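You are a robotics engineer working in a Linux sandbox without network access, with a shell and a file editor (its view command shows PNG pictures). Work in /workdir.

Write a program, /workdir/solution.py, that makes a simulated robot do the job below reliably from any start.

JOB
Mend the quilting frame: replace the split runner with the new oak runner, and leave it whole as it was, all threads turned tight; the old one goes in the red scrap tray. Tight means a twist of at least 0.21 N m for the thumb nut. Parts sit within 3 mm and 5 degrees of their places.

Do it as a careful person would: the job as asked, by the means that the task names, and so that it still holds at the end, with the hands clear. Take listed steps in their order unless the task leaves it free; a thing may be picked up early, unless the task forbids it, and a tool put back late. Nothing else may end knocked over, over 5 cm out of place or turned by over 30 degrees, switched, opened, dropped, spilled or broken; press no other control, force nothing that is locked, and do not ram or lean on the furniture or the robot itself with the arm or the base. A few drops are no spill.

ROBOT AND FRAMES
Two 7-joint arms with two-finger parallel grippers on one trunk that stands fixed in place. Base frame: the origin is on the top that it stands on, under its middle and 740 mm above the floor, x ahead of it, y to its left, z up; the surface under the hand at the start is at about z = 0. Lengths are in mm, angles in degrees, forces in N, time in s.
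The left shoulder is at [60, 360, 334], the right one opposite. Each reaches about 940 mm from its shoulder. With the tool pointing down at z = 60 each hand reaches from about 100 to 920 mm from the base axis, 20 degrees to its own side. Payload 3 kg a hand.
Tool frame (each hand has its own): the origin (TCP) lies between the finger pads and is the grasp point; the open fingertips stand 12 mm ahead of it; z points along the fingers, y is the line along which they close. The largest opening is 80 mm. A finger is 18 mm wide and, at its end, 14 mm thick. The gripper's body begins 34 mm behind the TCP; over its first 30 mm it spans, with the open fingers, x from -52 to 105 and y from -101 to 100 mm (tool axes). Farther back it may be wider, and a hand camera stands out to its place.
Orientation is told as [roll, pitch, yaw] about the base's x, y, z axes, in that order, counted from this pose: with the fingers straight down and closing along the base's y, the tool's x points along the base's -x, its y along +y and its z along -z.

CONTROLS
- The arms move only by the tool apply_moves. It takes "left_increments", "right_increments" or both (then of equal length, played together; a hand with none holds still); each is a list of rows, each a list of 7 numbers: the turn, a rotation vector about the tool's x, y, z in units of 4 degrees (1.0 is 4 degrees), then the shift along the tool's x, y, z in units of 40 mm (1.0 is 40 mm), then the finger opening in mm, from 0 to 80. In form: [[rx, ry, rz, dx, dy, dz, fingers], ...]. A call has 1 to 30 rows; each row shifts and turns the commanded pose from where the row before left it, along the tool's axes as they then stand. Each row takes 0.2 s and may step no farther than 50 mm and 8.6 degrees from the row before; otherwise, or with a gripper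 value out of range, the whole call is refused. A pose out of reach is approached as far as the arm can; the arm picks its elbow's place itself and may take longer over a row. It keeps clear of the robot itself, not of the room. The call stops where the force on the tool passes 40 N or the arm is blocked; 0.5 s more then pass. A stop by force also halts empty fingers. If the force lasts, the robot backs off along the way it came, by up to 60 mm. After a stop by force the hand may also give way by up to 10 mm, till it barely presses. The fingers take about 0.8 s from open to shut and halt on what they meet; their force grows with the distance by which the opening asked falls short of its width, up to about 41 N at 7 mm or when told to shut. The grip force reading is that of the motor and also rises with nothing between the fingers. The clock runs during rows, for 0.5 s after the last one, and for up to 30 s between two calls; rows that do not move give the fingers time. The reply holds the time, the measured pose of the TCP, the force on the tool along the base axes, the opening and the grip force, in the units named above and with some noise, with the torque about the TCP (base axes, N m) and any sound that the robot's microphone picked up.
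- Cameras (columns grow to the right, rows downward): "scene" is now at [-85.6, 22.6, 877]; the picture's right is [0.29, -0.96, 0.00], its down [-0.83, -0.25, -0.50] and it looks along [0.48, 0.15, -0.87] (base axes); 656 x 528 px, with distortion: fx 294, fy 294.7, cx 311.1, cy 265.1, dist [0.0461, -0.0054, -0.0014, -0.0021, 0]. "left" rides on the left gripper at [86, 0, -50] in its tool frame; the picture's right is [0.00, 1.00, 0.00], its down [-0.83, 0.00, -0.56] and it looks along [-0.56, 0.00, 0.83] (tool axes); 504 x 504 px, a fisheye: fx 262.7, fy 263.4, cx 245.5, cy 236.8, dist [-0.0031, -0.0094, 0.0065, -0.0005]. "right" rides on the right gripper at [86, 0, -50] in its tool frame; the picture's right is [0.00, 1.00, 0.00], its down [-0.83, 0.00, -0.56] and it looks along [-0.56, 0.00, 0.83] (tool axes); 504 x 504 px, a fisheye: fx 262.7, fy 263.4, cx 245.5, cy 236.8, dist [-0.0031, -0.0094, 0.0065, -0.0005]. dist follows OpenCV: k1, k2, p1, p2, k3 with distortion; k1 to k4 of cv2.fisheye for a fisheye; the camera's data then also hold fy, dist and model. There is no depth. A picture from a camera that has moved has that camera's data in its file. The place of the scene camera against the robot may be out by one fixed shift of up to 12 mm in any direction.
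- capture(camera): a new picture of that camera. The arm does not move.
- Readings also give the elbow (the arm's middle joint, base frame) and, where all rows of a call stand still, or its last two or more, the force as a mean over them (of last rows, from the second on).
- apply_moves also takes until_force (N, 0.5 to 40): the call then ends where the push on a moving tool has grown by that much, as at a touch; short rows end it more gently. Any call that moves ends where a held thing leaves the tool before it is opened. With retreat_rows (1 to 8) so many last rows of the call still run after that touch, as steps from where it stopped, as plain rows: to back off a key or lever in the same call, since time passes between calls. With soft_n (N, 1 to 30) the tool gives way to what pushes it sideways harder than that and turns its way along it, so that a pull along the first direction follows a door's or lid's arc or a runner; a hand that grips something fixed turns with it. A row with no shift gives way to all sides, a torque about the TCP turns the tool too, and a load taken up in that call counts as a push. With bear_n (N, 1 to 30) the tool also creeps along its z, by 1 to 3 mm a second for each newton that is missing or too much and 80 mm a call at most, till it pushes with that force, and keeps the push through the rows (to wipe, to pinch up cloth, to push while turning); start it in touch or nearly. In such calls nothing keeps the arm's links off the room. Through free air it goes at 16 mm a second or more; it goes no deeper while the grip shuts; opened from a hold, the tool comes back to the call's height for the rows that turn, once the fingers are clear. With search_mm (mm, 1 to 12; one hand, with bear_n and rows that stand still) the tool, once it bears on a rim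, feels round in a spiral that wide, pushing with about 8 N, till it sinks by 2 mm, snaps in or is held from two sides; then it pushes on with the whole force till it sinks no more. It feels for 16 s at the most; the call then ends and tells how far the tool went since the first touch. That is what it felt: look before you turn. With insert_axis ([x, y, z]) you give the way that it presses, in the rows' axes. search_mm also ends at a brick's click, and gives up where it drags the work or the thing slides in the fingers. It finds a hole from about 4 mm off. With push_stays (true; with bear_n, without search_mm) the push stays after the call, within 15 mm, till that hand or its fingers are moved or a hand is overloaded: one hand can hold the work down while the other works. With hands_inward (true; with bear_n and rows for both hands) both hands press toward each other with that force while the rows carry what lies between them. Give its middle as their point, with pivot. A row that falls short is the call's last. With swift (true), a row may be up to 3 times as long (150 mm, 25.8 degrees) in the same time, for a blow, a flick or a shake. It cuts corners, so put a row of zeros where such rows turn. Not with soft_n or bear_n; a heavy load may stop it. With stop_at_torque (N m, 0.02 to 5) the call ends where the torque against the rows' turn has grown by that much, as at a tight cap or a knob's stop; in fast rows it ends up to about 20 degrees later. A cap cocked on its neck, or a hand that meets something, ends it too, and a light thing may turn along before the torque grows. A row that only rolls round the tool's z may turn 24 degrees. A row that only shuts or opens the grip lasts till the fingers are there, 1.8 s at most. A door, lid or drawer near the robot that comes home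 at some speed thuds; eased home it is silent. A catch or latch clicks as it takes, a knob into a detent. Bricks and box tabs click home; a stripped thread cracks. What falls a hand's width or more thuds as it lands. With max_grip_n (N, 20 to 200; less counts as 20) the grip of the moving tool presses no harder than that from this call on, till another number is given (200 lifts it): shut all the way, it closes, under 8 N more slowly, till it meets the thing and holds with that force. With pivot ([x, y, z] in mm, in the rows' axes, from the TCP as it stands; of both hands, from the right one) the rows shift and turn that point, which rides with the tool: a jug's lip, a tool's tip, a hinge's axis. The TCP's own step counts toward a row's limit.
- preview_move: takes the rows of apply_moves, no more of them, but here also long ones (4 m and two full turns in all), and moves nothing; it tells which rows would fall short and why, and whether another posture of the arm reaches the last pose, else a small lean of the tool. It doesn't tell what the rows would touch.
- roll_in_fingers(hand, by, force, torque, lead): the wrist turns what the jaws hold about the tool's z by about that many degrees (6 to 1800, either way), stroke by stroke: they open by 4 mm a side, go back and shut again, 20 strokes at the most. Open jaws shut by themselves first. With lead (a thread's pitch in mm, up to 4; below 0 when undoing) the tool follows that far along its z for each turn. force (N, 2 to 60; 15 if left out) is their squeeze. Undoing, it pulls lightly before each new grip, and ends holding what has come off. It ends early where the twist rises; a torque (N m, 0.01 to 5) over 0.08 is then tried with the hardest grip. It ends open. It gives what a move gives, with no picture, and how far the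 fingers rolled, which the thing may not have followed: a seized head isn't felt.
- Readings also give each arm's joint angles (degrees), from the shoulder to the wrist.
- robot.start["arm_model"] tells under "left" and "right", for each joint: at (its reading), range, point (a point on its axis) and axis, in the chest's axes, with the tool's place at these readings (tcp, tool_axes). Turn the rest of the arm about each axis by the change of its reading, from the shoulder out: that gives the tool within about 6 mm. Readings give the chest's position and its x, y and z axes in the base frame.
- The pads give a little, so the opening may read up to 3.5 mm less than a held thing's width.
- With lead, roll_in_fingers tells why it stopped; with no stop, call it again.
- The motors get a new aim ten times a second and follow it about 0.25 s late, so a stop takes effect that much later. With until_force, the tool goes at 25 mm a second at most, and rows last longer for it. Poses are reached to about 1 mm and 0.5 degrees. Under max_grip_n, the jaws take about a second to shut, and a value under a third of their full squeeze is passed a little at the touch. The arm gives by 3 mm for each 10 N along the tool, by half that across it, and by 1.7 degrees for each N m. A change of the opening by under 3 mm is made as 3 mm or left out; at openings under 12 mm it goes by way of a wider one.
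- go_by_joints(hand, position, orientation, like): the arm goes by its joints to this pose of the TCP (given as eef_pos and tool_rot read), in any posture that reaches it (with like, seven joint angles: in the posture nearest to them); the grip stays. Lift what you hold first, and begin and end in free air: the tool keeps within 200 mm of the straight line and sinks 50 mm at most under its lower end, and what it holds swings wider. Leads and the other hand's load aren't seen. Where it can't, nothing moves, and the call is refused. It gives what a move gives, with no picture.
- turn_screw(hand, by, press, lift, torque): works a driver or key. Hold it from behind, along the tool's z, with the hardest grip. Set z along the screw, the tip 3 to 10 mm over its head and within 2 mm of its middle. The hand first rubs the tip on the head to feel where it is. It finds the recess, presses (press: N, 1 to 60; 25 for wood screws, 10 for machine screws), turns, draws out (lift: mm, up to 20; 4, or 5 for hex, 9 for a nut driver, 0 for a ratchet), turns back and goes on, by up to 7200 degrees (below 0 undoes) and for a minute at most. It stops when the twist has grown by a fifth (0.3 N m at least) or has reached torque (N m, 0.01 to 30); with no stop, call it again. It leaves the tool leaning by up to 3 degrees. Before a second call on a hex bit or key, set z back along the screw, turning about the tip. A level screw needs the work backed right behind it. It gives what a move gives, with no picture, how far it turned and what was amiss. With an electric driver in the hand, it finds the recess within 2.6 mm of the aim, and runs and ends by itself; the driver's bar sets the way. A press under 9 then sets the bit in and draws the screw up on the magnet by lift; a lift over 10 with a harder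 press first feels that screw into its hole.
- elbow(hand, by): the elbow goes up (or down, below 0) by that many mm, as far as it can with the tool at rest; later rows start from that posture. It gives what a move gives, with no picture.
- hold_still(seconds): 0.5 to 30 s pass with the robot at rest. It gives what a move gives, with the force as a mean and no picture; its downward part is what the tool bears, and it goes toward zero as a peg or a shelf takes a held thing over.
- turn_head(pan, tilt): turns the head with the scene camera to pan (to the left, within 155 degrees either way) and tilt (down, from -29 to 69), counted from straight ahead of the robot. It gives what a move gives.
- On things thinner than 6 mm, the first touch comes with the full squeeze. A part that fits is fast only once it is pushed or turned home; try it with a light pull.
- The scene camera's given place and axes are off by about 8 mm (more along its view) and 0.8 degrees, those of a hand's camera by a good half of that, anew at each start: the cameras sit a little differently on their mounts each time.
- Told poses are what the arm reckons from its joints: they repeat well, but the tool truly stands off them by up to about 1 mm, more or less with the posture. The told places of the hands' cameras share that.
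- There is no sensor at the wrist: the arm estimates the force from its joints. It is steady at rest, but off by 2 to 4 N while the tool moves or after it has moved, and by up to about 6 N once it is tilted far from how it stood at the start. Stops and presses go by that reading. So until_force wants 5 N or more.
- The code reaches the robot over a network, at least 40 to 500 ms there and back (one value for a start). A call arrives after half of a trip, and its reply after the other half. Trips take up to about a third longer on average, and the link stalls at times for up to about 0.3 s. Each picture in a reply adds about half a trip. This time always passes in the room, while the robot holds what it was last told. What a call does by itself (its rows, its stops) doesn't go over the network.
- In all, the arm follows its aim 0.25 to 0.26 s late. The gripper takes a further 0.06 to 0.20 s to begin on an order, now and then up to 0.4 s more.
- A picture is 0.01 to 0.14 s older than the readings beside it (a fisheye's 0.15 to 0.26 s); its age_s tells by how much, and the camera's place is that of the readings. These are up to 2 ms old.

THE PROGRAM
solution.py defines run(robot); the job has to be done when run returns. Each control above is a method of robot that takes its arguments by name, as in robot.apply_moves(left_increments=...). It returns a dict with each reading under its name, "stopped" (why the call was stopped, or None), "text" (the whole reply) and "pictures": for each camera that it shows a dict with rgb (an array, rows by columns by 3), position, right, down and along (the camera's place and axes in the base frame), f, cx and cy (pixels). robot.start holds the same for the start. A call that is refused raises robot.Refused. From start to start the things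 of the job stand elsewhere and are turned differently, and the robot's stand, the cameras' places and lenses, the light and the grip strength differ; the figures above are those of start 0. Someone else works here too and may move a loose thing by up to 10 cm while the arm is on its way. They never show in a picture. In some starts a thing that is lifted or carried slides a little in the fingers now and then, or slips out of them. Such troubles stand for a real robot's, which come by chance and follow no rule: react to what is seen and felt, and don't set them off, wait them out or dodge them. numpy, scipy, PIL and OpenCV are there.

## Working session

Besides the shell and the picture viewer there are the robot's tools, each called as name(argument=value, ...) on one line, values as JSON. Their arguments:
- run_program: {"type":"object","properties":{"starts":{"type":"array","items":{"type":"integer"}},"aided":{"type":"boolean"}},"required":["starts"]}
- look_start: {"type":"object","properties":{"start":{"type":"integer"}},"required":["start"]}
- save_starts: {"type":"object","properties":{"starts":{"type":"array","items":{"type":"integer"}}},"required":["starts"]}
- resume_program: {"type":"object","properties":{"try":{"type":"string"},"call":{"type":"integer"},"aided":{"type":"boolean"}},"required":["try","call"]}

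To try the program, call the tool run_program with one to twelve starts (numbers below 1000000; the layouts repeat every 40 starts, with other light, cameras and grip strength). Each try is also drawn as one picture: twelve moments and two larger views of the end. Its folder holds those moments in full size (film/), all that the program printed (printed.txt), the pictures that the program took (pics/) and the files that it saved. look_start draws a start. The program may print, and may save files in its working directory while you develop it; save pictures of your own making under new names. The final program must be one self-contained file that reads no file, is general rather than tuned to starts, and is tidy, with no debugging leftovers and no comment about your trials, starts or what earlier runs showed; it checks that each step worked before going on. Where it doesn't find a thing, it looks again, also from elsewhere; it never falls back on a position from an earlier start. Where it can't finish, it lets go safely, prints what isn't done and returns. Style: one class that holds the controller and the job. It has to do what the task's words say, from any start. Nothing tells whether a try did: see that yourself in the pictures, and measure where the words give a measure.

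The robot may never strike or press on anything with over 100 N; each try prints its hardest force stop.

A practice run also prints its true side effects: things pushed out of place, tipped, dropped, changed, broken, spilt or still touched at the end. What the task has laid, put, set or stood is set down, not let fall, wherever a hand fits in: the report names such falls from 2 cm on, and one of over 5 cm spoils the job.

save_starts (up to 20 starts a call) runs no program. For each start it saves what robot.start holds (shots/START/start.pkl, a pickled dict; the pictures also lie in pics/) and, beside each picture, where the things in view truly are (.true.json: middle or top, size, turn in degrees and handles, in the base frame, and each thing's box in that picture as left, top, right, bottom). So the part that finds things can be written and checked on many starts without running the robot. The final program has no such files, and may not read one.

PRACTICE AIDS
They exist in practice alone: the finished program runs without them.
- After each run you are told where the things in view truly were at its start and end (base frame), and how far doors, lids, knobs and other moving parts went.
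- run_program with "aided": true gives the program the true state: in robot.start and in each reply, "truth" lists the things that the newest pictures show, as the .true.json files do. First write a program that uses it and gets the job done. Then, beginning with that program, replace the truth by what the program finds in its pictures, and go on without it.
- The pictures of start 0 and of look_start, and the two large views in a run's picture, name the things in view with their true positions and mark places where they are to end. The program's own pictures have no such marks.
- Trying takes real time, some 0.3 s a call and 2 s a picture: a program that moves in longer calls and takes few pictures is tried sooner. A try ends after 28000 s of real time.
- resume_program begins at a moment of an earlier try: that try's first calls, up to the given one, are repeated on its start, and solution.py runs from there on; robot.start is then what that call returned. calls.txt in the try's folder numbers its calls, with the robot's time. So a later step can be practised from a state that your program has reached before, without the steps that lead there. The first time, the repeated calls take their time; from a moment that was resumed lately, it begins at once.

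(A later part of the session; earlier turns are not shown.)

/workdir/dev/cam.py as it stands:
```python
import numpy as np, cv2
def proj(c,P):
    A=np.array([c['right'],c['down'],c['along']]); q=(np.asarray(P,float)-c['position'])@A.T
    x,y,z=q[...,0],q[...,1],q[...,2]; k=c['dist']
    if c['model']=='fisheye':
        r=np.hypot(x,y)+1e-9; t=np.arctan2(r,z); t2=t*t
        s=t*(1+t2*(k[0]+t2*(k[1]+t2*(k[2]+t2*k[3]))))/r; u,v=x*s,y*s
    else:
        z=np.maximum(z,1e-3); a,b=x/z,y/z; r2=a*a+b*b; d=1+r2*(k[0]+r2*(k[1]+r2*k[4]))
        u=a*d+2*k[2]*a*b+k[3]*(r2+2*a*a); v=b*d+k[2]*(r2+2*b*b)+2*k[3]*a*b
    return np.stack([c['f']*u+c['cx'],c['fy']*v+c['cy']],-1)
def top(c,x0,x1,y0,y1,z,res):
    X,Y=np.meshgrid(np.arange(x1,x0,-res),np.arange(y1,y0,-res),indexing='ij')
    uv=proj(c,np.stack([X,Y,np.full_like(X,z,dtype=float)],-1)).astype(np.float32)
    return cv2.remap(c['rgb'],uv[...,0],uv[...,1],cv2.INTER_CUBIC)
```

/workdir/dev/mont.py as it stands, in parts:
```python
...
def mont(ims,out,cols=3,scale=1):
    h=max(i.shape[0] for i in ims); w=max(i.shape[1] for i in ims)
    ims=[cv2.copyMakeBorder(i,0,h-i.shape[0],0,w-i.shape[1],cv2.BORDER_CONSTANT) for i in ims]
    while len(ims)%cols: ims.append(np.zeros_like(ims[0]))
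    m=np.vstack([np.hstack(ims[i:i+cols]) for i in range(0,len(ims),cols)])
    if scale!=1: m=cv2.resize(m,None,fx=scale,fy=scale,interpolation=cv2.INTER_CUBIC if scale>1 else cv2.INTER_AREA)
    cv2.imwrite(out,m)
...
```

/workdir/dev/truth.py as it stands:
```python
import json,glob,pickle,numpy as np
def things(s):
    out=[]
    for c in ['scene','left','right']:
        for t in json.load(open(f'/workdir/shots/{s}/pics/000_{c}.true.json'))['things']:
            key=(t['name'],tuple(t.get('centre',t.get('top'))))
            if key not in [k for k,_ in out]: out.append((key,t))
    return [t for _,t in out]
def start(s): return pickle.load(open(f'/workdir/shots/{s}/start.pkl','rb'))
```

```bash
cd /workdir; cat solution.py; cat dev/geo.py; cat dev/geo2.py; cat dev/shotsheet.py dev/mont.py
```

```text
import numpy as np, cv2, pickle
from scipy.spatial.transform import Rotation as Rot
R0=np.diag([-1.,1,-1])
def rpy2R(r): return Rot.from_euler('xyz',r,degrees=True).as_matrix()@R0
def wrap(a): return (a+180)%360-180
SH={'left':np.array([60,360.]),'right':np.array([60,-360.])}
class B:
    def __init__(s,robot):
        s.r=robot; s.last=dict(robot.start); s.grip={h:(0 if s.last[h+'_grasp_force']>5 else s.last[h+'_grip_width']) for h in SH}; s.shots=[]; s.T={}
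    def call(s,name,**k):
        o=getattr(s.r,name)(**k); s.last.update(o); return o
    def az(s,h,p): d=p[:2]-SH[h]; return np.degrees(np.arctan2(d[1],d[0]))
    def pose(s,h):
        p=np.array(s.last[h+'_eef_pos'],float); r=np.array(s.last[h+'_tool_rot'],float); q=s.last[h+'_joint angles']
        g=s.az(h,p)+(q[6] if h=='left' else -q[6]); r[2]=g+wrap(r[2]-g); return p,r
    def rows(s,h,p,r,step=40,rstep=8,nmin=1):
        p0,r0=s.pose(h); p=np.array(p,float); r=np.array(r,float)
        n=int(max(nmin,np.ceil(np.linalg.norm(p-p0)/step),np.ceil(np.linalg.norm(r-r0)/rstep)))
        out=[]
        for i in range(n):
            Ra=rpy2R(r0+(r-r0)*i/n); Rb=rpy2R(r0+(r-r0)*(i+1)/n)
            out.append([float(v) for v in [*(np.degrees(Rot.from_matrix(Ra.T@Rb).as_rotvec())/4),*(Ra.T@(p-p0)/n/40),s.grip[h]]])
        return out
    def move(s,h,p,rpy,g=None,step=40,nmin=1,**k):
        if g is not None: s.grip[h]=g
        rows=s.rows(h,p,rpy,step,nmin=nmin)
        for i in range(0,len(rows),30):
            o=s.call('apply_moves',**{h+'_increments':rows[i:i+30]},**k)
        s.show(h,o,f'move {np.round(p,1)} {np.round(rpy,1)}')
        return o
    def fine(s,h,p,rpy,g=None):
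        s.move(h,p,rpy,g)
        for i in range(3):
            a,b=s.pose(h)
            if np.abs(a-p).max()<.4 and np.abs(b-rpy).max()<.25: break
            s.move(h,p,rpy)
    def fingers(s,h,g,**k):
        s.grip[h]=g
        o=s.call('apply_moves',**{h+'_increments':[[0,0,0,0,0,0,g]]},**k); s.show(h,o,f'fingers {g}'); return o
    def show(s,h,o,t=''):
        print(t,'-> t',o['time_s'],o[h+'_eef_pos'],o[h+'_tool_rot'],'F',o[h+'_contact_force'],'T',o[h+'_ft_torque'][2],'w',o[h+'_grip_width'],o[h+'_grasp_force'],'q',np.round(o[h+'_joint angles']).astype(int).tolist(),o['stopped'],{k:v for k,v in o.items() if k not in s.r.start and k not in('truth',) and 'allow' not in k and 'mean' not in k})
    def cap(s,c,tag=''):
        o=s.call('capture',camera=c); s.shots.append((c,tag,o)); T=o.get('truth',[]); s.T=T['things'] if isinstance(T,dict) else T; return o
    def near(s,name,p):
        return min([t for t in s.T if t['name']==name],key=lambda t:np.hypot(t['centre'][0]-p[0],t['centre'][1]-p[1]))
    def save(s): pickle.dump(s.shots,open('shots.pkl','wb'))
def like(h,p,yaw):
    d=p[:2]-SH[h]; az=np.degrees(np.arctan2(d[1],d[0])); r=np.hypot(*d)-88; z=p[2]+207-334
    a,b=np.hypot(316,82.5),np.hypot(384,82.5); D=np.hypot(r,z)
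    el=np.degrees(np.arccos(np.clip((a*a+b*b-D*D)/2/a/b,-1,1))); sh=np.degrees(np.arccos(np.clip((a*a+D*D-b*b)/2/a/D,-1,1)))
    q2=90-np.degrees(np.arctan2(z,r))-sh-14.63; q4=180-el+26.76; s=1 if h=='right' else -1
    return [float(v) for v in (s*az,q2,0,q4,0,180-q2-q4,s*(az-yaw))]
def run(robot):
    b=B(robot)
    try: go(b,robot)
    finally: b.save()
def go(b,robot):
    h='right'; Z=np.array([0,0,1.])
    def gj(h,p,r):
        p=np.array(p,float)
        try:
            o=b.call('go_by_joints',hand=h,position=[float(v) for v in p],orientation=[float(r[0]),float(r[1]),float(wrap(r[2]))],like=like(h,p,r[2])); b.show(h,o,f'gj {p.round()} {r} like {np.round(like(h,p,r[2]))}')
        except robot.Refused as e: print('refused',p,r,e)
    def still(h,n=2):
        o=b.call('apply_moves',**{h+'_increments':[[0,0,0,0,0,0,b.grip[h]]]*n}); b.show(h,o,'still'); return o
    gj('left',[400,480,400],[0,0,20])
    b.cap('scene','parked')
    F=b.near('frame stand',[0,0]); c=np.array(F['centre'],float); fy=F['yaw']
    u=np.array([np.cos(np.radians(fy)),np.sin(np.radians(fy)),0]); v=np.array([-u[1],u[0],0]); c[2]=0
    for yaw,z,pit in ((0,230,20),(90,230,20),(180,230,20),(180,150,0),(90,170,-10),(0,150,0)):
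        d=np.array([np.cos(np.radians(yaw)),np.sin(np.radians(yaw)),0])
        gj(h,c+z*Z+(d*40 if pit>0 else -d*10),[0,pit,yaw]); b.cap(h,'early'); still(h,1); b.cap(h,'calib')
    gj(h,[700,0,150],[0,0,90]); gj(h,[400,-330,150],[0,0,0]); gj(h,[300,200,150],[0,0,180])
    n=c+125*u+78*v; y0=b.az(h,n)+45
    gj(h,n+150*Z,[0,0,y0]); b.cap(h,'nut above'); n=np.array(b.near('thumb nut',n)['centre'],float)
    b.move(h,n+16*Z,[0,0,y0],g=38); b.move(h,n+6*Z,[0,0,y0],step=2.5); still(h)
    def nut():
        b.cap(h,'n'); print('   NUT',b.near('thumb nut',n)['centre'],b.near('thumb nut',n)['yaw'],'stand',[(t['centre'],t['yaw']) for t in b.T if t['name']=='frame stand'])
    def turn(a,k,**kw):
        o=b.call('apply_moves',right_increments=[[0,0,a/4,0,0,0,b.grip[h]]]*k+[[0,0,0,0,0,0,b.grip[h]]]*2,**kw); b.show(h,o,f'turn {a*k}'); 
        s=[l for l in o['text'].split('\n') if 'sound' in l or 'hear' in l]
        if s: print(s)
    b.fingers(h,0); still(h); nut()
    for i in range(5): turn(-2,1)
    nut(); turn(-10,8); nut(); turn(10,7); nut()
    turn(1,30-2,stop_at_torque=.2); still(h); nut()
    turn(-10,9); nut()
    o=b.call('roll_in_fingers',hand=h,by=360,torque=.3,lead=1.25); b.show(h,o,'roll'); nut()
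    b.grip[h]=38; p,r=b.pose(h); b.move(h,p,[0,0,y0+40]); b.fingers(h,0); nut()
    for i in range(14):
        turn(3,1)
        if i%3==2: nut()
    for i in range(4): turn(5,3); nut()
    b.fingers(h,40); p,r=b.pose(h); b.move(h,p+100*Z,r)
    gj(h,[450,-50,250],[0,0,0]); gj('left',[480,270,230],[0,-40,-90]); b.cap('left','hand side')
    gj(h,[450,-50,250],[0,0,90]);b.cap('left','hand side')
import pickle,cv2,numpy as np
from scipy.spatial.transform import Rotation as Rot
from scipy.optimize import least_squares
from cam import proj
from mont import mont
S=pickle.load(open('../runs/006_start2/shots.pkl','rb'))
def corr(c,x):
    c=dict(c); A=np.array([c['right'],c['down'],c['along']]); c['position']=c['position']+A.T@x[:3]
    A=Rot.from_rotvec(x[3:6]).as_matrix().T@A; c['right'],c['down'],c['along']=A; return c
def rz(a): return Rot.from_euler('z',a,degrees=True).as_matrix()
def rect(c,p,yaw,z,hx,hy,res):
    X,Y=np.meshgrid(np.arange(-hx,hx+1e-6,res),np.arange(hy,-hy-1e-6,-res))
    P=np.stack([X,Y,0*X+z],-1)@rz(yaw).T+[p[0],p[1],0]
    uv=proj(c,P).astype(np.float32); return cv2.remap(c['rgb'],uv[...,0],uv[...,1],cv2.INTER_CUBIC)
views=[S[i][2]['pictures']['right'] for i in range(1,7)]
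H=[(125*i,26*j,82) for i in(1,-1) for j in (1,-1)]
x=np.zeros(6); W=np.array(H,float)@rz(-10).T+[342,-70,0]
for it in range(3):
    obs=[]
    for vi,c in enumerate(views):
        cc=corr(c,x)
        for k,w in enumerate(W):
            uv=proj(cc,w)
            if np.hypot(*(uv-[245,237]))>235 or uv[1]>400 or uv[1]<12: continue
            g=rect(cc,w,0,w[2],16,16,.2)[...,1].astype(np.float32)
            yy,xx=np.mgrid[-35:36,-35:36]*.2; r=np.hypot(xx,yy); T=np.clip((r-4.75)/.6,-1,1).astype(np.float32)
            m=cv2.matchTemplate(g,T,cv2.TM_CCOEFF_NORMED); j,i=np.unravel_index(m.argmax(),m.shape)
            if m.max()<.8: continue
            obs.append((vi,k,proj(cc,w+[(i+35-80)*.2,-(j+35-80)*.2,0])))
    def res(v):
        Wp=v[6:].reshape(-1,3); return np.concatenate([proj(corr(views[a],v[:6]),Wp[k])-uv for a,k,uv in obs]+[(Wp[:,2]-82)*3])
    r=least_squares(res,np.r_[x,W.ravel()],loss='soft_l1',f_scale=.5); x=r.x[:6]; W=r.x[6:].reshape(-1,3)
    print(len(obs),np.std(r.fun),x[:3].round(2),np.degrees(x[3:]).round(2))
print(W.round(2),np.linalg.norm(W[0]-W[1]),np.linalg.norm(W[2]-W[3]),np.linalg.norm(W[0]-W[2]),np.linalg.norm(W[1]-W[3]))
print(r.fun[:-4].reshape(-1,2).round(1).tolist())
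C=W.mean(0); d=W[0]+W[1]-W[2]-W[3]; yaw=np.degrees(np.arctan2(d[1],d[0])); print(C,yaw)
np.save('cal006.npy',np.r_[x,C,yaw])
def grid(im,hx,hy,res,st=5):
    im=np.ascontiguousarray(im[:,:,::-1])
    for a in np.arange(-hx,hx+1,st):
        u=int(round((a+hx)/res)); cv2.line(im,(u,0),(u,8),(255,255,0),1)
        if a%20==0: cv2.putText(im,str(int(a)),(u-8,20),0,.4,(255,255,0),1)
    for a in np.arange(-hy,hy+1,st):
        u=int(round((hy-a)/res)); cv2.line(im,(0,u),(8,u),(255,255,0),1)
    return im
a=grid(rect(corr(S[52][2]['pictures']['right'],x),[609,-9],89,18,160,20,.17),160,20,.17)
b=grid(rect(corr(S[34][2]['pictures']['right'],x),[303,189],0,14,160,20,.17),160,20,.17)
c=grid(rect(corr(views[3],x),C+rz(yaw)@[0,-78,0],yaw,68,160,20,.17),160,20,.17)
d=grid(rect(corr(views[5],x),C+rz(yaw)@[0,78,0],yaw,68,160,20,.17),160,20,.17)
mont([a,b,c,d],'m.png',1)
exec(open('geo.py').read().split("views=")[0])
v=np.load('cal006.npy'); x=v[:6]; C=v[6:9]; yaw=v[9]
def show(i,box,lines,sc=4,C=C,yaw=yaw,gam=.6):
    c=corr(S[i][2]['pictures']['right'],x); im=(255*(c['rgb']/255.)**gam).astype(np.uint8)[box[1]:box[3],box[0]:box[2],::-1]
    im=cv2.resize(im,None,fx=sc,fy=sc,interpolation=cv2.INTER_CUBIC)
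    for a,b in lines:
        P=np.linspace(a,b,25)@rz(yaw).T+[C[0],C[1],0]
        for u in (proj(c,P)-box[:2]+.5)*sc-.5: cv2.circle(im,tuple(np.round(u).astype(int)),1,(255,255,0),-1)
    return im
L=[]
for sx in(1,-1):
    for xx in(107,143):
        L+=[([sx*xx,-100,50],[sx*xx,100,50]),([sx*xx,-112,0],[sx*xx,112,0])]
        for sy in (1,-1): L+=[([sx*xx,sy*112,0],[sx*xx,sy*112,38])]
    for sy in(1,-1): L+=[([sx*107,sy*100,50],[sx*143,sy*100,50]),([sx*107,sy*112,38],[sx*143,sy*112,38])]
for sy in (1,-1): L+=[([-107,sy*15,30],[107,sy*15,30])]
S5=pickle.load(open('../runs/005_start39/shots.pkl','rb'))
a=show(5,[20,30,330,340],L,3); b=show(6,[100,60,410,370],L,3)
c=show(48,[60,150,215,305],[],6); d=show(33,[270,30,425,185],[],6)
mont([a,b,c,d],'m.png',2)
import sys,pickle,cv2,numpy as np
from mont import mont
S=pickle.load(open(sys.argv[1],'rb'))
if len(sys.argv)==2:
    print([(i,t) for i,(c,t,o) in enumerate(S)])
else:
    ims=[]
    for i in map(int,sys.argv[4:]):
        c,t,o=S[i]; im=np.ascontiguousarray(o['pictures'][c]['rgb'][:,:,::-1]); cv2.putText(im,f'{i} {t}',(5,495),0,.6,(255,0,0),2); ims.append(im)
    mont(ims,'m.png',int(sys.argv[2]),float(sys.argv[3]))
import sys,cv2,numpy as np
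def mont(ims,out,cols=3,scale=1):
    h=max(i.shape[0] for i in ims); w=max(i.shape[1] for i in ims)
    ims=[cv2.copyMakeBorder(i,0,h-i.shape[0],0,w-i.shape[1],cv2.BORDER_CONSTANT) for i in ims]
    while len(ims)%cols: ims.append(np.zeros_like(ims[0]))
    m=np.vstack([np.hstack(ims[i:i+cols]) for i in range(0,len(ims),cols)])
    if scale!=1: m=cv2.resize(m,None,fx=scale,fy=scale,interpolation=cv2.INTER_CUBIC if scale>1 else cv2.INTER_AREA)
    cv2.imwrite(out,m)
if __name__=='__main__':
    mont([cv2.imread(f) for f in sys.argv[4:]],sys.argv[1],int(sys.argv[2]),float(sys.argv[3]))
```

View /workdir/start0/pics/000_scene.png

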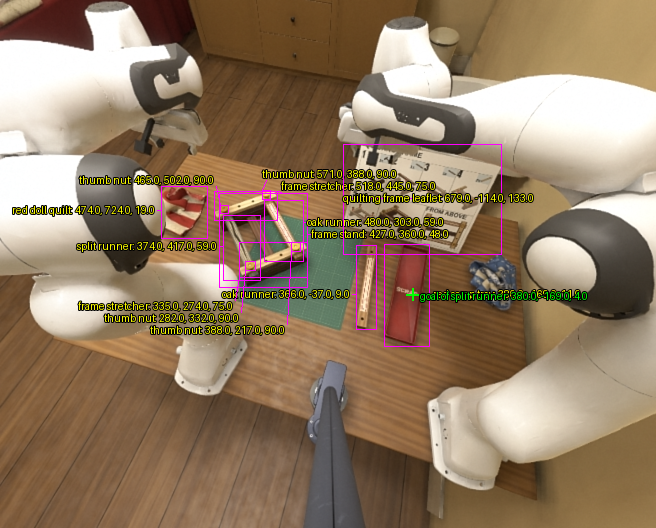

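```bash
cd /workdir/dev; python3 shotsheet.py ../runs/006_start2/shots.pkl; python3 shotsheet.py ../runs/006_start2/shots.pkl 4 0.9 1 2 5 6 29 30 31 32 33 46 52 53; python3 - <<'E'
from truth import *
for s in range(40):
    T=things(s); f=lambda n:[t for t in T if t['name']==n]
    st=f('frame stand')[0]; c=np.array(st['centre'][:2])
    nr=max(f('oak runner'),key=lambda t:np.hypot(*(np.array(t['centre'][:2])-c)))
    tr=[t for t in T if 'tray' in t['name']][0]; lf=[t for t in T if 'leaflet' in t['name']]
    g=lambda t:(*map(int,t.get('centre',t.get('top'))[:2]),int(t['yaw']))
    print(s,g(st),'run',g(nr),'tray',g(tr),'leaf',[g(t) for t in lf],[g(t)[:2] for t in T if 'quilt' in t['name'] and 'leaf' not in t['name']],[g(t) for t in T if 'mat' in t['name']])
print([t for t in things(2)])
E
```

```text
[(0, 'parked'), (1, 'calib'), (2, 'calib'), (3, 'calib'), (4, 'calib'), (5, 'calib'), (6, 'calib'), (7, 'nut above'), (8, 'pull 11'), (9, 'pull 12'), (10, 'pull 13'), (11, 'pull 14'), (12, 'pull 15'), (13, 'nut lifted'), (14, 'nut lifted'), (15, 'nut down'), (16, 'nut parked'), (17, 'nut above'), (18, 'nut lifted'), (19, 'nut down'), (20, 'nut parked'), (21, 'nut above'), (22, 'nut lifted'), (23, 'nut down'), (24, 'nut parked'), (25, 'nut above'), (26, 'nut lifted'), (27, 'nut down'), (28, 'nut parked'), (29, 'stretcher above'), (30, 'stretcher at'), (31, 'stretcher gripped'), (32, 'stretcher lifted'), (33, 'stretcher aside'), (34, 'stretcher parked'), (35, 'stretcher above'), (36, 'stretcher at'), (37, 'stretcher gripped'), (38, 'stretcher lifted'), (39, 'stretcher aside'), (40, 'stretcher parked'), (41, 'bare'), (42, 'split above'), (43, 'split gripped'), (44, 'split lifted'), (45, 'split over tray'), (46, 'in tray'), (47, 'bare'), (48, 'bare studs'), (49, 'bare studs'),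 (50, 'bare studs'), (51, 'new above'), (52, 'new above'), (53, 'new gripped'), (54, 'new hover'), (55, 'new aside'), (56, 'end')]Traceback (most recent call last):
  File "<stdin>", line 8, in <module>
  File "<stdin>", line 7, in <lambda>
KeyError: 'yaw'
```

View /workdir/dev/m.png

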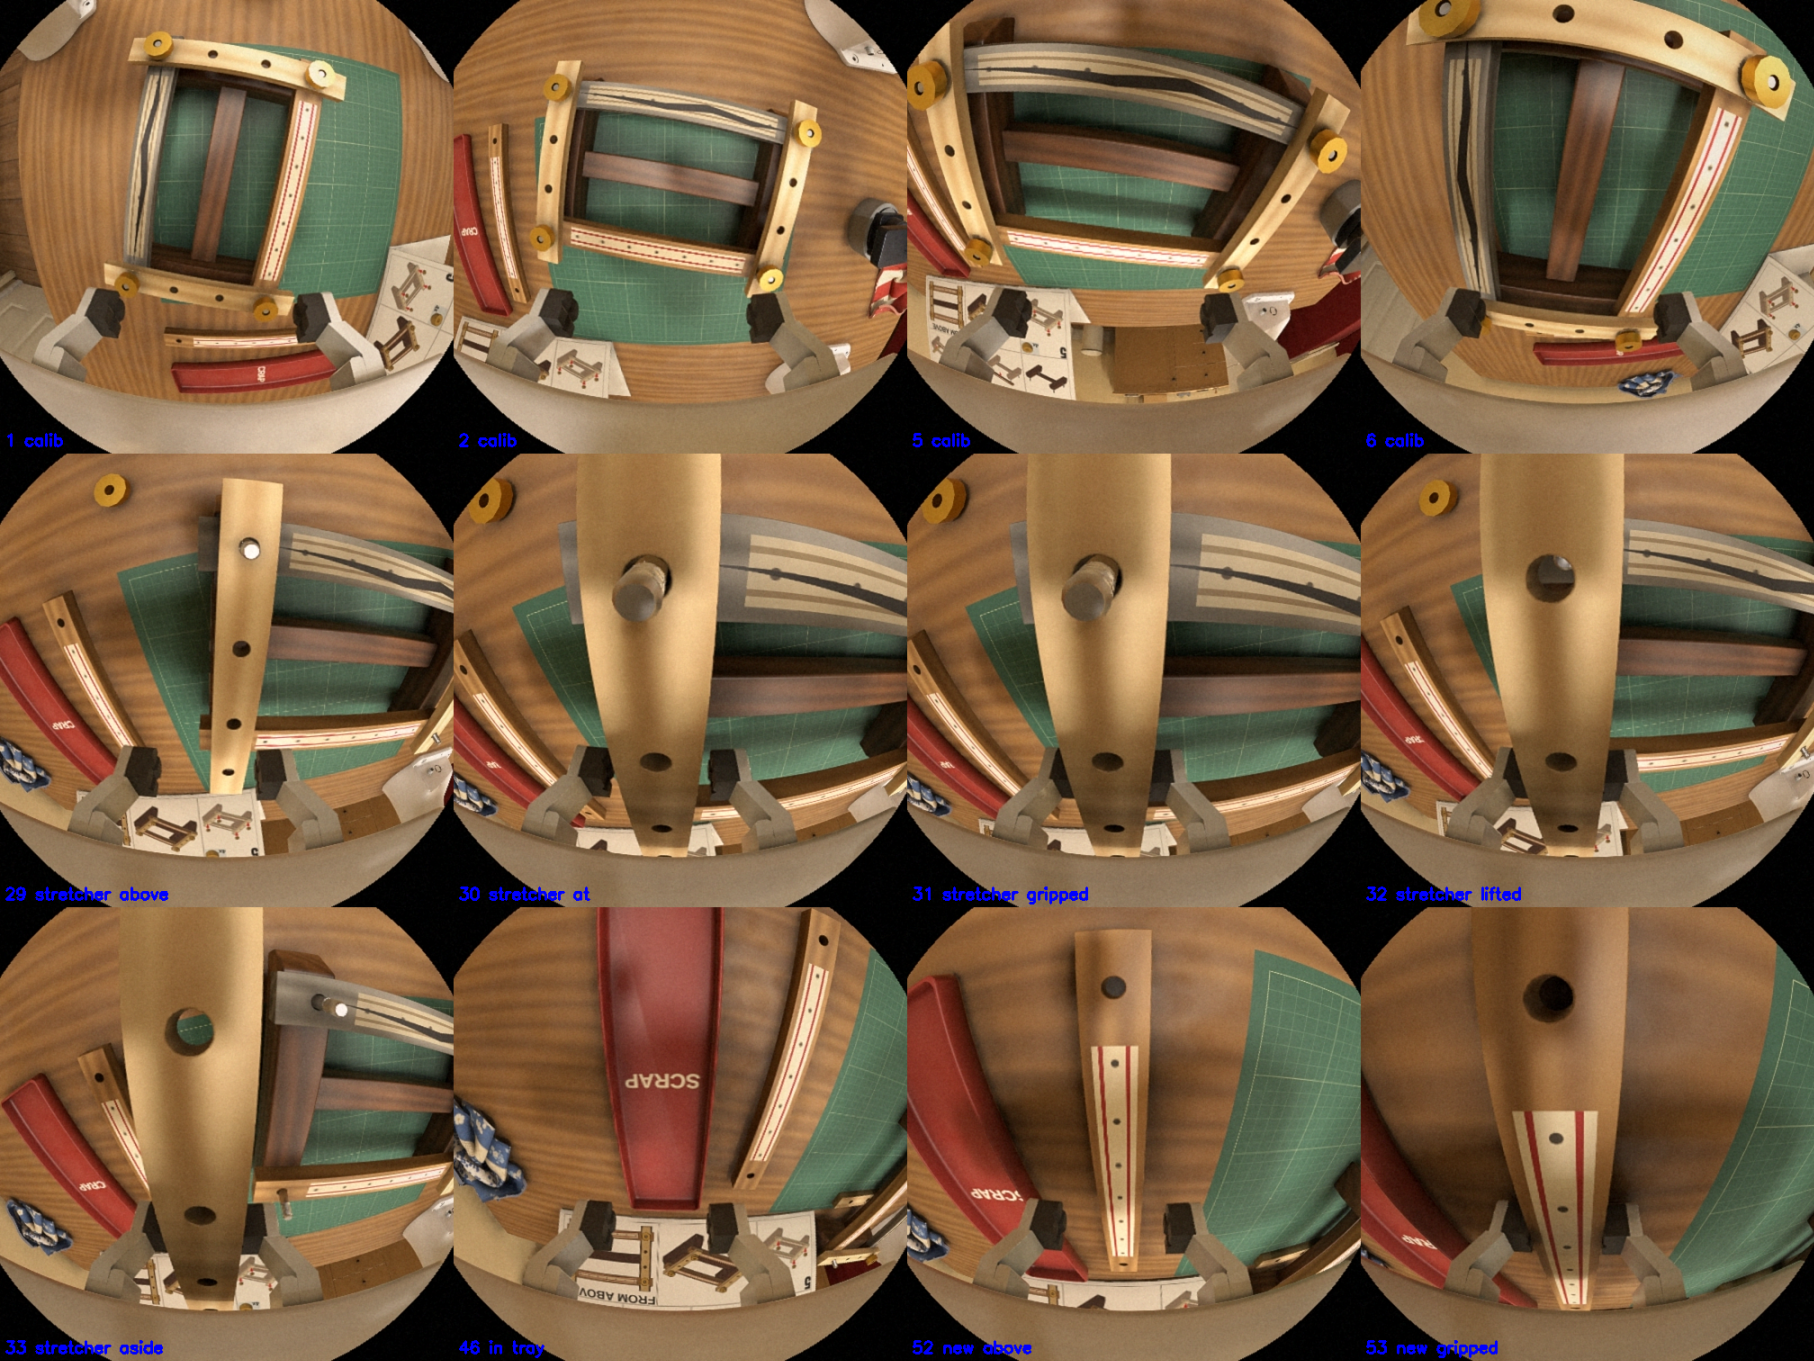

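```bash
cd /workdir/dev; python3 - <<'E'
from truth import *
for t in things(2): print({k:v for k,v in t.items() if k!='box'})
for s in range(40):
    T=things(s); f=lambda n:[t for t in T if t['name']==n]
    st=f('frame stand')[0]; c=np.array(st['centre'][:2])
    nr=max(f('oak runner'),key=lambda t:np.hypot(*(np.array(t['centre'][:2])-c)))
    tr=[t for t in T if 'tray' in t['name']][0]; lf=[t for t in T if 'leaflet' in t['name']]
    g=lambda t:(*map(int,t.get('centre',t.get('top'))[:2]),int(t.get('yaw',999)))
    print(s,g(st),'run',g(nr),'tray',g(tr),'leaf',[g(t) for t in lf],[g(t)[:2] for t in T if 'quilt' in t['name'] and 'leaf' not in t['name']],[g(t) for t in T if 'mat' in t['name']])
E
```

```text
{'name': 'frame stand', 'centre': [342.0, -70.0, 48.0], 'size': [286.0, 224.0, 96.0], 'yaw': -10.0, 'tilt': 0, 'foot_top_z': [0.0, 96.0]}
{'name': 'oak runner', 'centre': [356.0, 7.0, 59.0], 'size': [300.0, 30.0, 18.0], 'yaw': -10.0, 'tilt': 0, 'foot_top_z': [50.0, 68.0]}
{'name': 'oak runner', 'centre': [609.0, -9.0, 9.0], 'size': [300.0, 30.0, 18.0], 'yaw': 89.0, 'tilt': 0, 'foot_top_z': [0.0, 18.0]}
{'name': 'frame stretcher', 'centre': [219.0, -48.0, 75.0], 'size': [224.0, 28.0, 14.0], 'yaw': 80.0, 'tilt': 0, 'foot_top_z': [68.0, 82.0]}
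{'name': 'frame stretcher', 'centre': [466.0, -92.0, 75.0], 'size': [224.0, 28.0, 14.0], 'yaw': 80.0, 'tilt': 0, 'foot_top_z': [68.0, 82.0]}
{'name': 'thumb nut', 'centre': [206.0, -125.0, 90.0], 'size': [28.0, 28.0, 16.0], 'yaw': -10.0, 'tilt': 0, 'foot_top_z': [82.0, 98.0]}
{'name': 'thumb nut', 'centre': [233.0, 29.0, 90.0], 'size': [28.0, 28.0, 16.0], 'yaw': -10.0, 'tilt': 0, 'foot_top_z': [82.0, 98.0]}
{'name': 'thumb nut', 'centre': [452.0, -168.0, 90.0], 'size': [28.0, 28.0, 16.0], 'yaw': -10.0, 'tilt': 0, 'foot_top_z': [82.0, 98.0]}
{'name': 'thumb nut', 'centre': [479.0, -15.0, 90.0], 'size': [28.0, 28.0, 16.0], 'yaw': -10.0, 'tilt': 0, 'foot_top_z': [82.0, 98.0]}
{'name': 'split runner', 'centre': [329.0, -147.0, 59.0], 'size': [300.0, 30.0, 18.0], 'yaw': -10.0, 'tilt': 0, 'foot_top_z': [50.0, 68.0]}
{'name': 'scrap tray', 'top': [715.0, 16.0, 4.0], 'size': [84.0, 339.0], 'yaw': 6.0}
{'name': 'quilting frame leaflet', 'centre': [651.0, 327.0, 133.0], 'size': [420.0, 193.0, 265.0], 'yaw': 4.0, 'tilt': 0, 'foot_top_z': [0.0, 265.0]}
{'name': 'red scrap tray', 'centre': [715.0, 16.0, 11.0], 'size': [90.0, 345.0, 22.0], 'yaw': 6.0, 'tilt': 0, 'foot_top_z': [0.0, 22.0]}
0 (427, 360, -137) run (366, -37, 4) tray (380, -169, -91) leaf [(679, -114, -91)] [(474, 724)] []
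1 (331, -171, -43) run (594, 30, 89) tray (696, 17, 7) leaf [(659, 331, -1)] [(988, 148)] []
2 (342, -70, -10) run (609, -9, 89) tray (715, 16, 6) leaf [(651, 327, 4)] [] []
3 (286, 25, 39) run (609, 12, 84) tray (718, 32, 1) leaf [(692, 322, -1)] [] []
4 (232, 117, 10) run (468, 342, 129) tray (561, 449, 37) leaf [(306, 626, 47)] [] []
5 (319, 359, -74) run (263, -19, 3) tray (270, -164, -102) leaf [(577, -141, -92)] [(374, 724)] []
6 (238, -67, -23) run (583, 6, 89) tray (712, 22, -1) leaf [(688, 330, -2)] [] []
7 (363, 16, 2) run (482, 361, 143) tray (550, 441, 45) leaf [(317, 632, 42)] [(665, 732)] []
8 (262, 67, 3) run (477, 13, 95) tray (609, 28, 8) leaf [(586, 329, 1)] [] []
9 (228, 25, -64) run (577, -6, 76) tray (696, 18, -2) leaf [(667, 330, -4)] [] []
10 (504, 341, -85) run (351, -46, -5) tray (367, -163, -86) leaf [(675, -103, -87)] [(474, 724)] []
11 (240, -109, -54) run (572, -1, 82) tray (707, 21, 6) leaf [(650, 342, 0)] [] []
12 (266, -59, 35) run (596, 9, 96) tray (704, 27, -1) leaf [(655, 330, 4)] [] []
13 (317, -82, 16) run (581, 18, 95) tray (700, 26, -8) leaf [(662, 319, 0)] [] []
14 (333, -44, -71) run (568, 29, 89) tray (696, 23, 8) leaf [(671, 320, 2)] [(988, 148)] []
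15 (320, -106, 22) run (577, 24, 70) tray (716, 21, -2) leaf [(658, 323, 3)] [] []
16 (253, -29, 19) run (478, 22, 84) tray (593, 31, 4) leaf [(580, 329, 2)] [(888, 148)] []
17 (303, 25, -8) run (394, 350, 135) tray (469, 442, 42) leaf [(248, 634, 46)] [(594, 732)] []
18 (407, 375, -49) run (356, -43, -12) tray (373, -167, -91) leaf [(673, -99, -93)] [(474, 724)] []
19 (278, 79, 52) run (444, 299, 137) tray (511, 418, 44) leaf [(292, 605, 44)] [(629, 697)] []
20 (378, 375, -57) run (342, -28, 1) tray (388, -165, -88) leaf [(688, -112, -90)] [(474, 724)] []
21 (248, 93, 54) run (437, 385, 127) tray (522, 482, 35) leaf [(272, 659, 44)] [] []
22 (272, 13, 5) run (583, 15, 91) tray (693, 26, 8) leaf [(655, 327, -3)] [] []
23 (313, -146, 46) run (585, 29, 106) tray (712, 21, -2) leaf [(661, 320, 1)] [] []
24 (296, 45, 16) run (601, 17, 91) tray (702, 29, 5) leaf [(672, 328, 3)] [] []
25 (256, 129, 17) run (410, 346, 130) tray (476, 431, 47) leaf [(247, 634, 42)] [(594, 732)] []
26 (335, -38, 29) run (573, 23, 93) tray (699, 19, 6) leaf [(675, 319, 0)] [] []
27 (218, 165, 23) run (325, 419, 128) tray (408, 522, 32) leaf [(156, 699, 45)] [(523, 803)] []
28 (248, -24, 67) run (550, 26, 95) tray (650, 20, 0) leaf [(629, 324, -5)] [] []
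29 (354, -30, -19) run (588, -7, 88) tray (688, 28, -5) leaf [(662, 340, 1)] [] []
30 (310, -10, 40) run (600, 1, 90) tray (713, 22, -6) leaf [(668, 328, -4)] [] []
31 (283, -95, 41) run (580, 2, 88) tray (697, 28, 6) leaf [(688, 338, 1)] [] []
32 (344, 8, 37) run (572, 8, 84) tray (721, 17, 5) leaf [(648, 326, 4)] [] []
33 (298, -98, -30) run (604, 13, 88) tray (704, 20, 7) leaf [(673, 331, 2)] [] []
34 (365, 34, 39) run (597, -9, 88) tray (709, 17, 8) leaf [(667, 326, 0)] [] []
35 (320, 72, 6) run (583, 24, 95) tray (689, 36, 2) leaf [(681, 330, -2)] [] []
36 (327, -53, -41) run (586, 13, 91) tray (710, 15, 15) leaf [(673, 325, 2)] [] []
37 (431, 307, -107) run (300, -71, -3) tray (334, -199, -93) leaf [(635, -186, -88)] [(424, 674)] []
38 (259, -94, 45) run (585, 28, 86) tray (698, 32, -8) leaf [(688, 338, 1)] [(988, 148)] []
39 (228, -83, -3) run (586, 20, 81) tray (705, 21, -6) leaf [(674, 324, 0)] [] []
```

```bash
cd /workdir/dev; python3 - <<'E'
from truth import *
from cam import *
from mont import mont
ims=[]
for s in (0,5,37,4,27,21,2,8,39):
    c=start(s)['pictures']['scene']
    im=np.ascontiguousarray(top(c,-200,1000,-650,850,0,2.4)[:,:,::-1])
    for x in range(-200,1000,200): cv2.putText(im,str(x),(0,int((1000-x)/2.4)),0,.4,(255,255,0),1)
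    for y in range(-600,850,200): cv2.putText(im,str(y),(int((850-y)/2.4),10),0,.4,(255,255,0),1)
    cv2.putText(im,str(s),(300,490),0,.8,(0,0,255),2)
    ims.append(im)
mont(ims,'m.png',3)
E
```

```text
(no output)
```

View /workdir/dev/m.png

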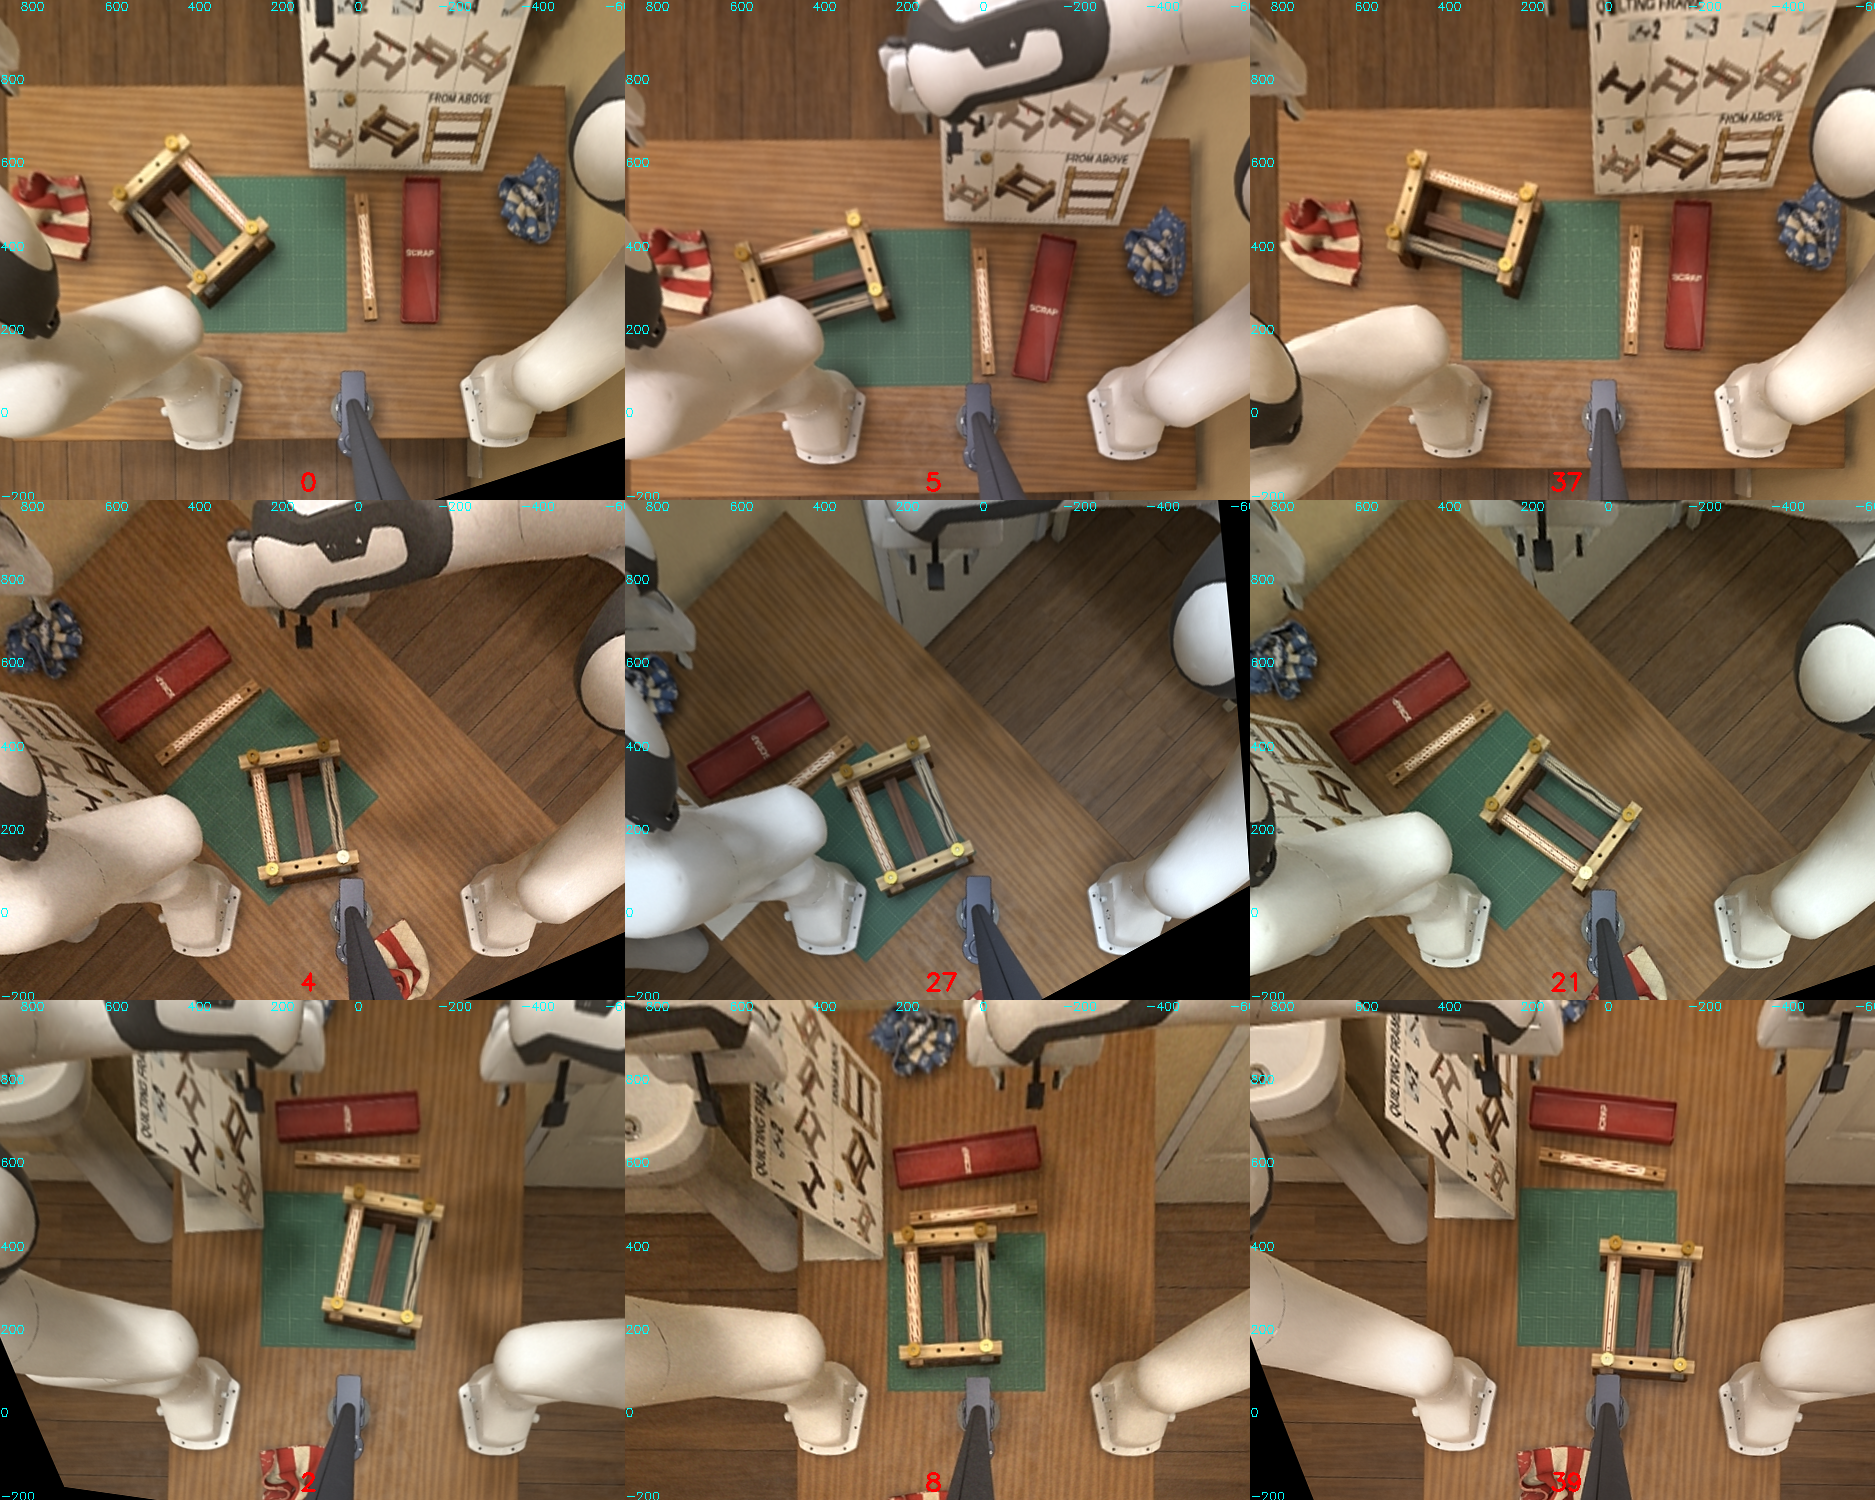

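```bash
cd /workdir; df -h . | tail -1; ls runs/006_start2 runs/006_start2/pics | head -40; head -5 runs/006_start2/calls.txt; cd dev; python3 - <<'E'
from truth import *
for s in (0,1,2,4,5,8,21,27,37):
    S=start(s); print(s,S['left_eef_pos'],S['right_eef_pos'],S['head pan, tilt'],np.round(S['pictures']['scene']['position']))
S=start(0); print({k:(v if k not in('pictures','text') else 0) for k,v in S.items()})
print({k:v for k,v in S['pictures']['left'].items() if k!='rgb'})
E
python3 shotsheet.py ../runs/006_start2/shots.pkl 3 1.25 7 13 16 48 49 55
```

```text
/dev/vda        252G  1.8G   80G   3% /
runs/006_start2:
calls.txt
film
film.png
pics
printed.txt
shots.pkl
solution.py

runs/006_start2/pics:
000_left.json
000_left.png
000_right.json
000_right.png
000_scene.json
000_scene.png
002_scene.json
002_scene.png
004_right.json
004_right.png
007_right.json
007_right.png
009_right.json
009_right.png
011_right.json
011_right.png
014_right.json
014_right.png
016_right.json
016_right.png
019_right.json
019_right.png
048_right.json
048_right.png
053_right.json
053_right.png
058_right.json
058_right.png
063_right.json
063_right.png
1 2.8 s apply_moves
2 2.8 s capture
3 5.0 s apply_moves
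4 5.1 s capture
5 8.1 s apply_moves
0 [431.5, 547.4, 365.3] [558.4, 41.7, 358.4] [16.9, 60.1] [-86.  23. 877.]
1 [681.8, 13.2, 265.2] [493.1, -456.3, 271.1] [-16.4, 61.5] [-88. -21. 875.]
2 [513.6, 141.1, 291.0] [488.6, -292.7, 307.4] [-6.2, 59.5] [-82.  -8. 878.]
4 [425.4, 519.7, 343.7] [479.0, 77.0, 272.4] [21.5, 63.8] [-93.  26. 872.]
5 [405.8, 567.3, 325.5] [483.4, 37.0, 261.7] [15.4, 65.6] [-93.  18. 870.]
8 [499.8, 389.8, 280.2] [525.3, -84.3, 274.7] [6.9, 63.0] [-87.   9. 873.]
21 [444.9, 503.3, 354.5] [552.5, 88.4, 330.5] [17.5, 63.6] [-91.  22. 872.]
27 [393.7, 544.4, 278.4] [555.2, 71.3, 276.3] [27.6, 64.6] [-97.  33. 871.]
37 [403.5, 483.4, 364.9] [582.6, 33.8, 335.2] [8.7, 61.4] [-85.  12. 875.]
{'stopped': None, 'text': 0, 'time_s': 0.0, 'left_eef_pos': [431.5, 547.4, 365.3], 'left_tool_rot': [0.1, 0.0, -0.1], 'left_contact_force': [0.1, 0.1, -0.1], 'left_ft_torque': [-0.01, 0.02, 0.01], 'left_grip_width': 80.0, 'left_grasp_force': 0.0, 'left_joint angles': [-27.7, -24.5, 0.8, 138.9, 0.3, 65.6, -27.1], 'left_elbow': [11.0, 333.1, 656.1], 'right_eef_pos': [558.4, 41.7, 358.4], 'right_tool_rot': [0.0, 0.0, 0.0], 'right_contact_force': [0.0, 0.1, 0.0], 'right_ft_torque': [-0.01, 0.0, 0.0], 'right_grip_width': 80.0, 'right_grasp_force': 0.1, 'right_joint angles': [35.0, 15.3, 4.4, 94.5, -1.3, 70.3, 39.7], 'right_elbow': [189.9, -261.9, 616.9], 'chest position': [0.0, -0.1, 334.0], 'chest axes': [[1.0, 0.0, 0.0], [0.0, 1.0, 0.0], [0.0, 0.0, 1.0]], 'head pan, tilt': [16.9, 60.1], 'pictures': 0, 'arm_model': {'left': {'at': [-27.67, -24.47, 0.84, 138.87, 0.33, 65.58, -27.09], 'range': [[-164.0, 164.0], [-99.0, 99.0], [-164.0, 164.0], [6.0, 174.0], [-164.0, 164.0], [-33.0, 179.0], [-209.0, 119.0]], 'point': [[60.0, 360.0, 0.0], [60.0, 360.0, 0.0], [-55.9, 299.2, 287.6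], [11.1, 333.0, 321.8], [353.1, 507.1, 238.3], [353.1, 507.1, 238.3], [431.5, 547.3, 131.4]], 'axis': [[0.0, 0.0, -1.0], [-0.4645, 0.8856, 0.0], [0.3669, 0.1924, -0.9102], [-0.4525, 0.8917, 0.0061], [-0.811, -0.4144, 0.4131], [-0.4546, 0.8907, 0.0009], [0.0001, -0.001, 1.0]], 'slides': [False, False, False, False, False, False, False], 'tcp': [431.5, 547.3, 31.4], 'tool_axes': [[-1.0, 0.0009, 0.0001], [0.0009, 1.0, 0.001], [-0.0001, 0.001, -1.0]]}, 'right': {'at': [34.99, 15.28, 4.43, 94.46, -1.26, 70.32, 39.65], 'range': [[-164.0, 164.0], [-99.0, 99.0], [-164.0, 164.0], [6.0, 174.0], [-164.0, 164.0], [-33.0, 179.0], [-209.0, 119.0]], 'point': [[60.0, -360.0, 0.0], [60.0, -360.0, 0.0], [128.2, -312.2, 304.9], [189.6, -261.5, 283.2], [490.4, -14.3, 231.5], [490.4, -14.3, 231.5], [558.1, 41.8, 124.5]], 'axis': [[0.0, 0.0, 1.0], [-0.5734, 0.8193, 0.0], [0.2159, 0.1511, 0.9647], [-0.6327, 0.7741, 0.0203], [0.7247, 0.6011, -0.3369], [-0.6386, 0.7696, -0.0004], [0.0002, -0.0004, -1.0]], 'slides': [False, False, False, False, False, False, False], 'tcp': [558.1, 41.8, 24.5], 'tool_axes': [[-1.0, -0.0006, -0.0002], [-0.0006, 1.0, -0.0004], [0.0002, -0.0004, -1.0]]}}}
{'position': array([345.2, 548.1, 415.7]), 'right': array([6.0e-04, 1.0e+00, 1.6e-03]), 'down': array([ 0.8268, -0.0014,  0.5626]), 'along': array([ 0.5626,  0.001 , -0.8268]), 'f': 262.7, 'cx': 245.5, 'cy': 236.8, 'fy': 263.4, 'dist': array([-0.0031, -0.0094,  0.0065, -0.0005]), 'model': 'fisheye', 'age_s': 0.234}
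```

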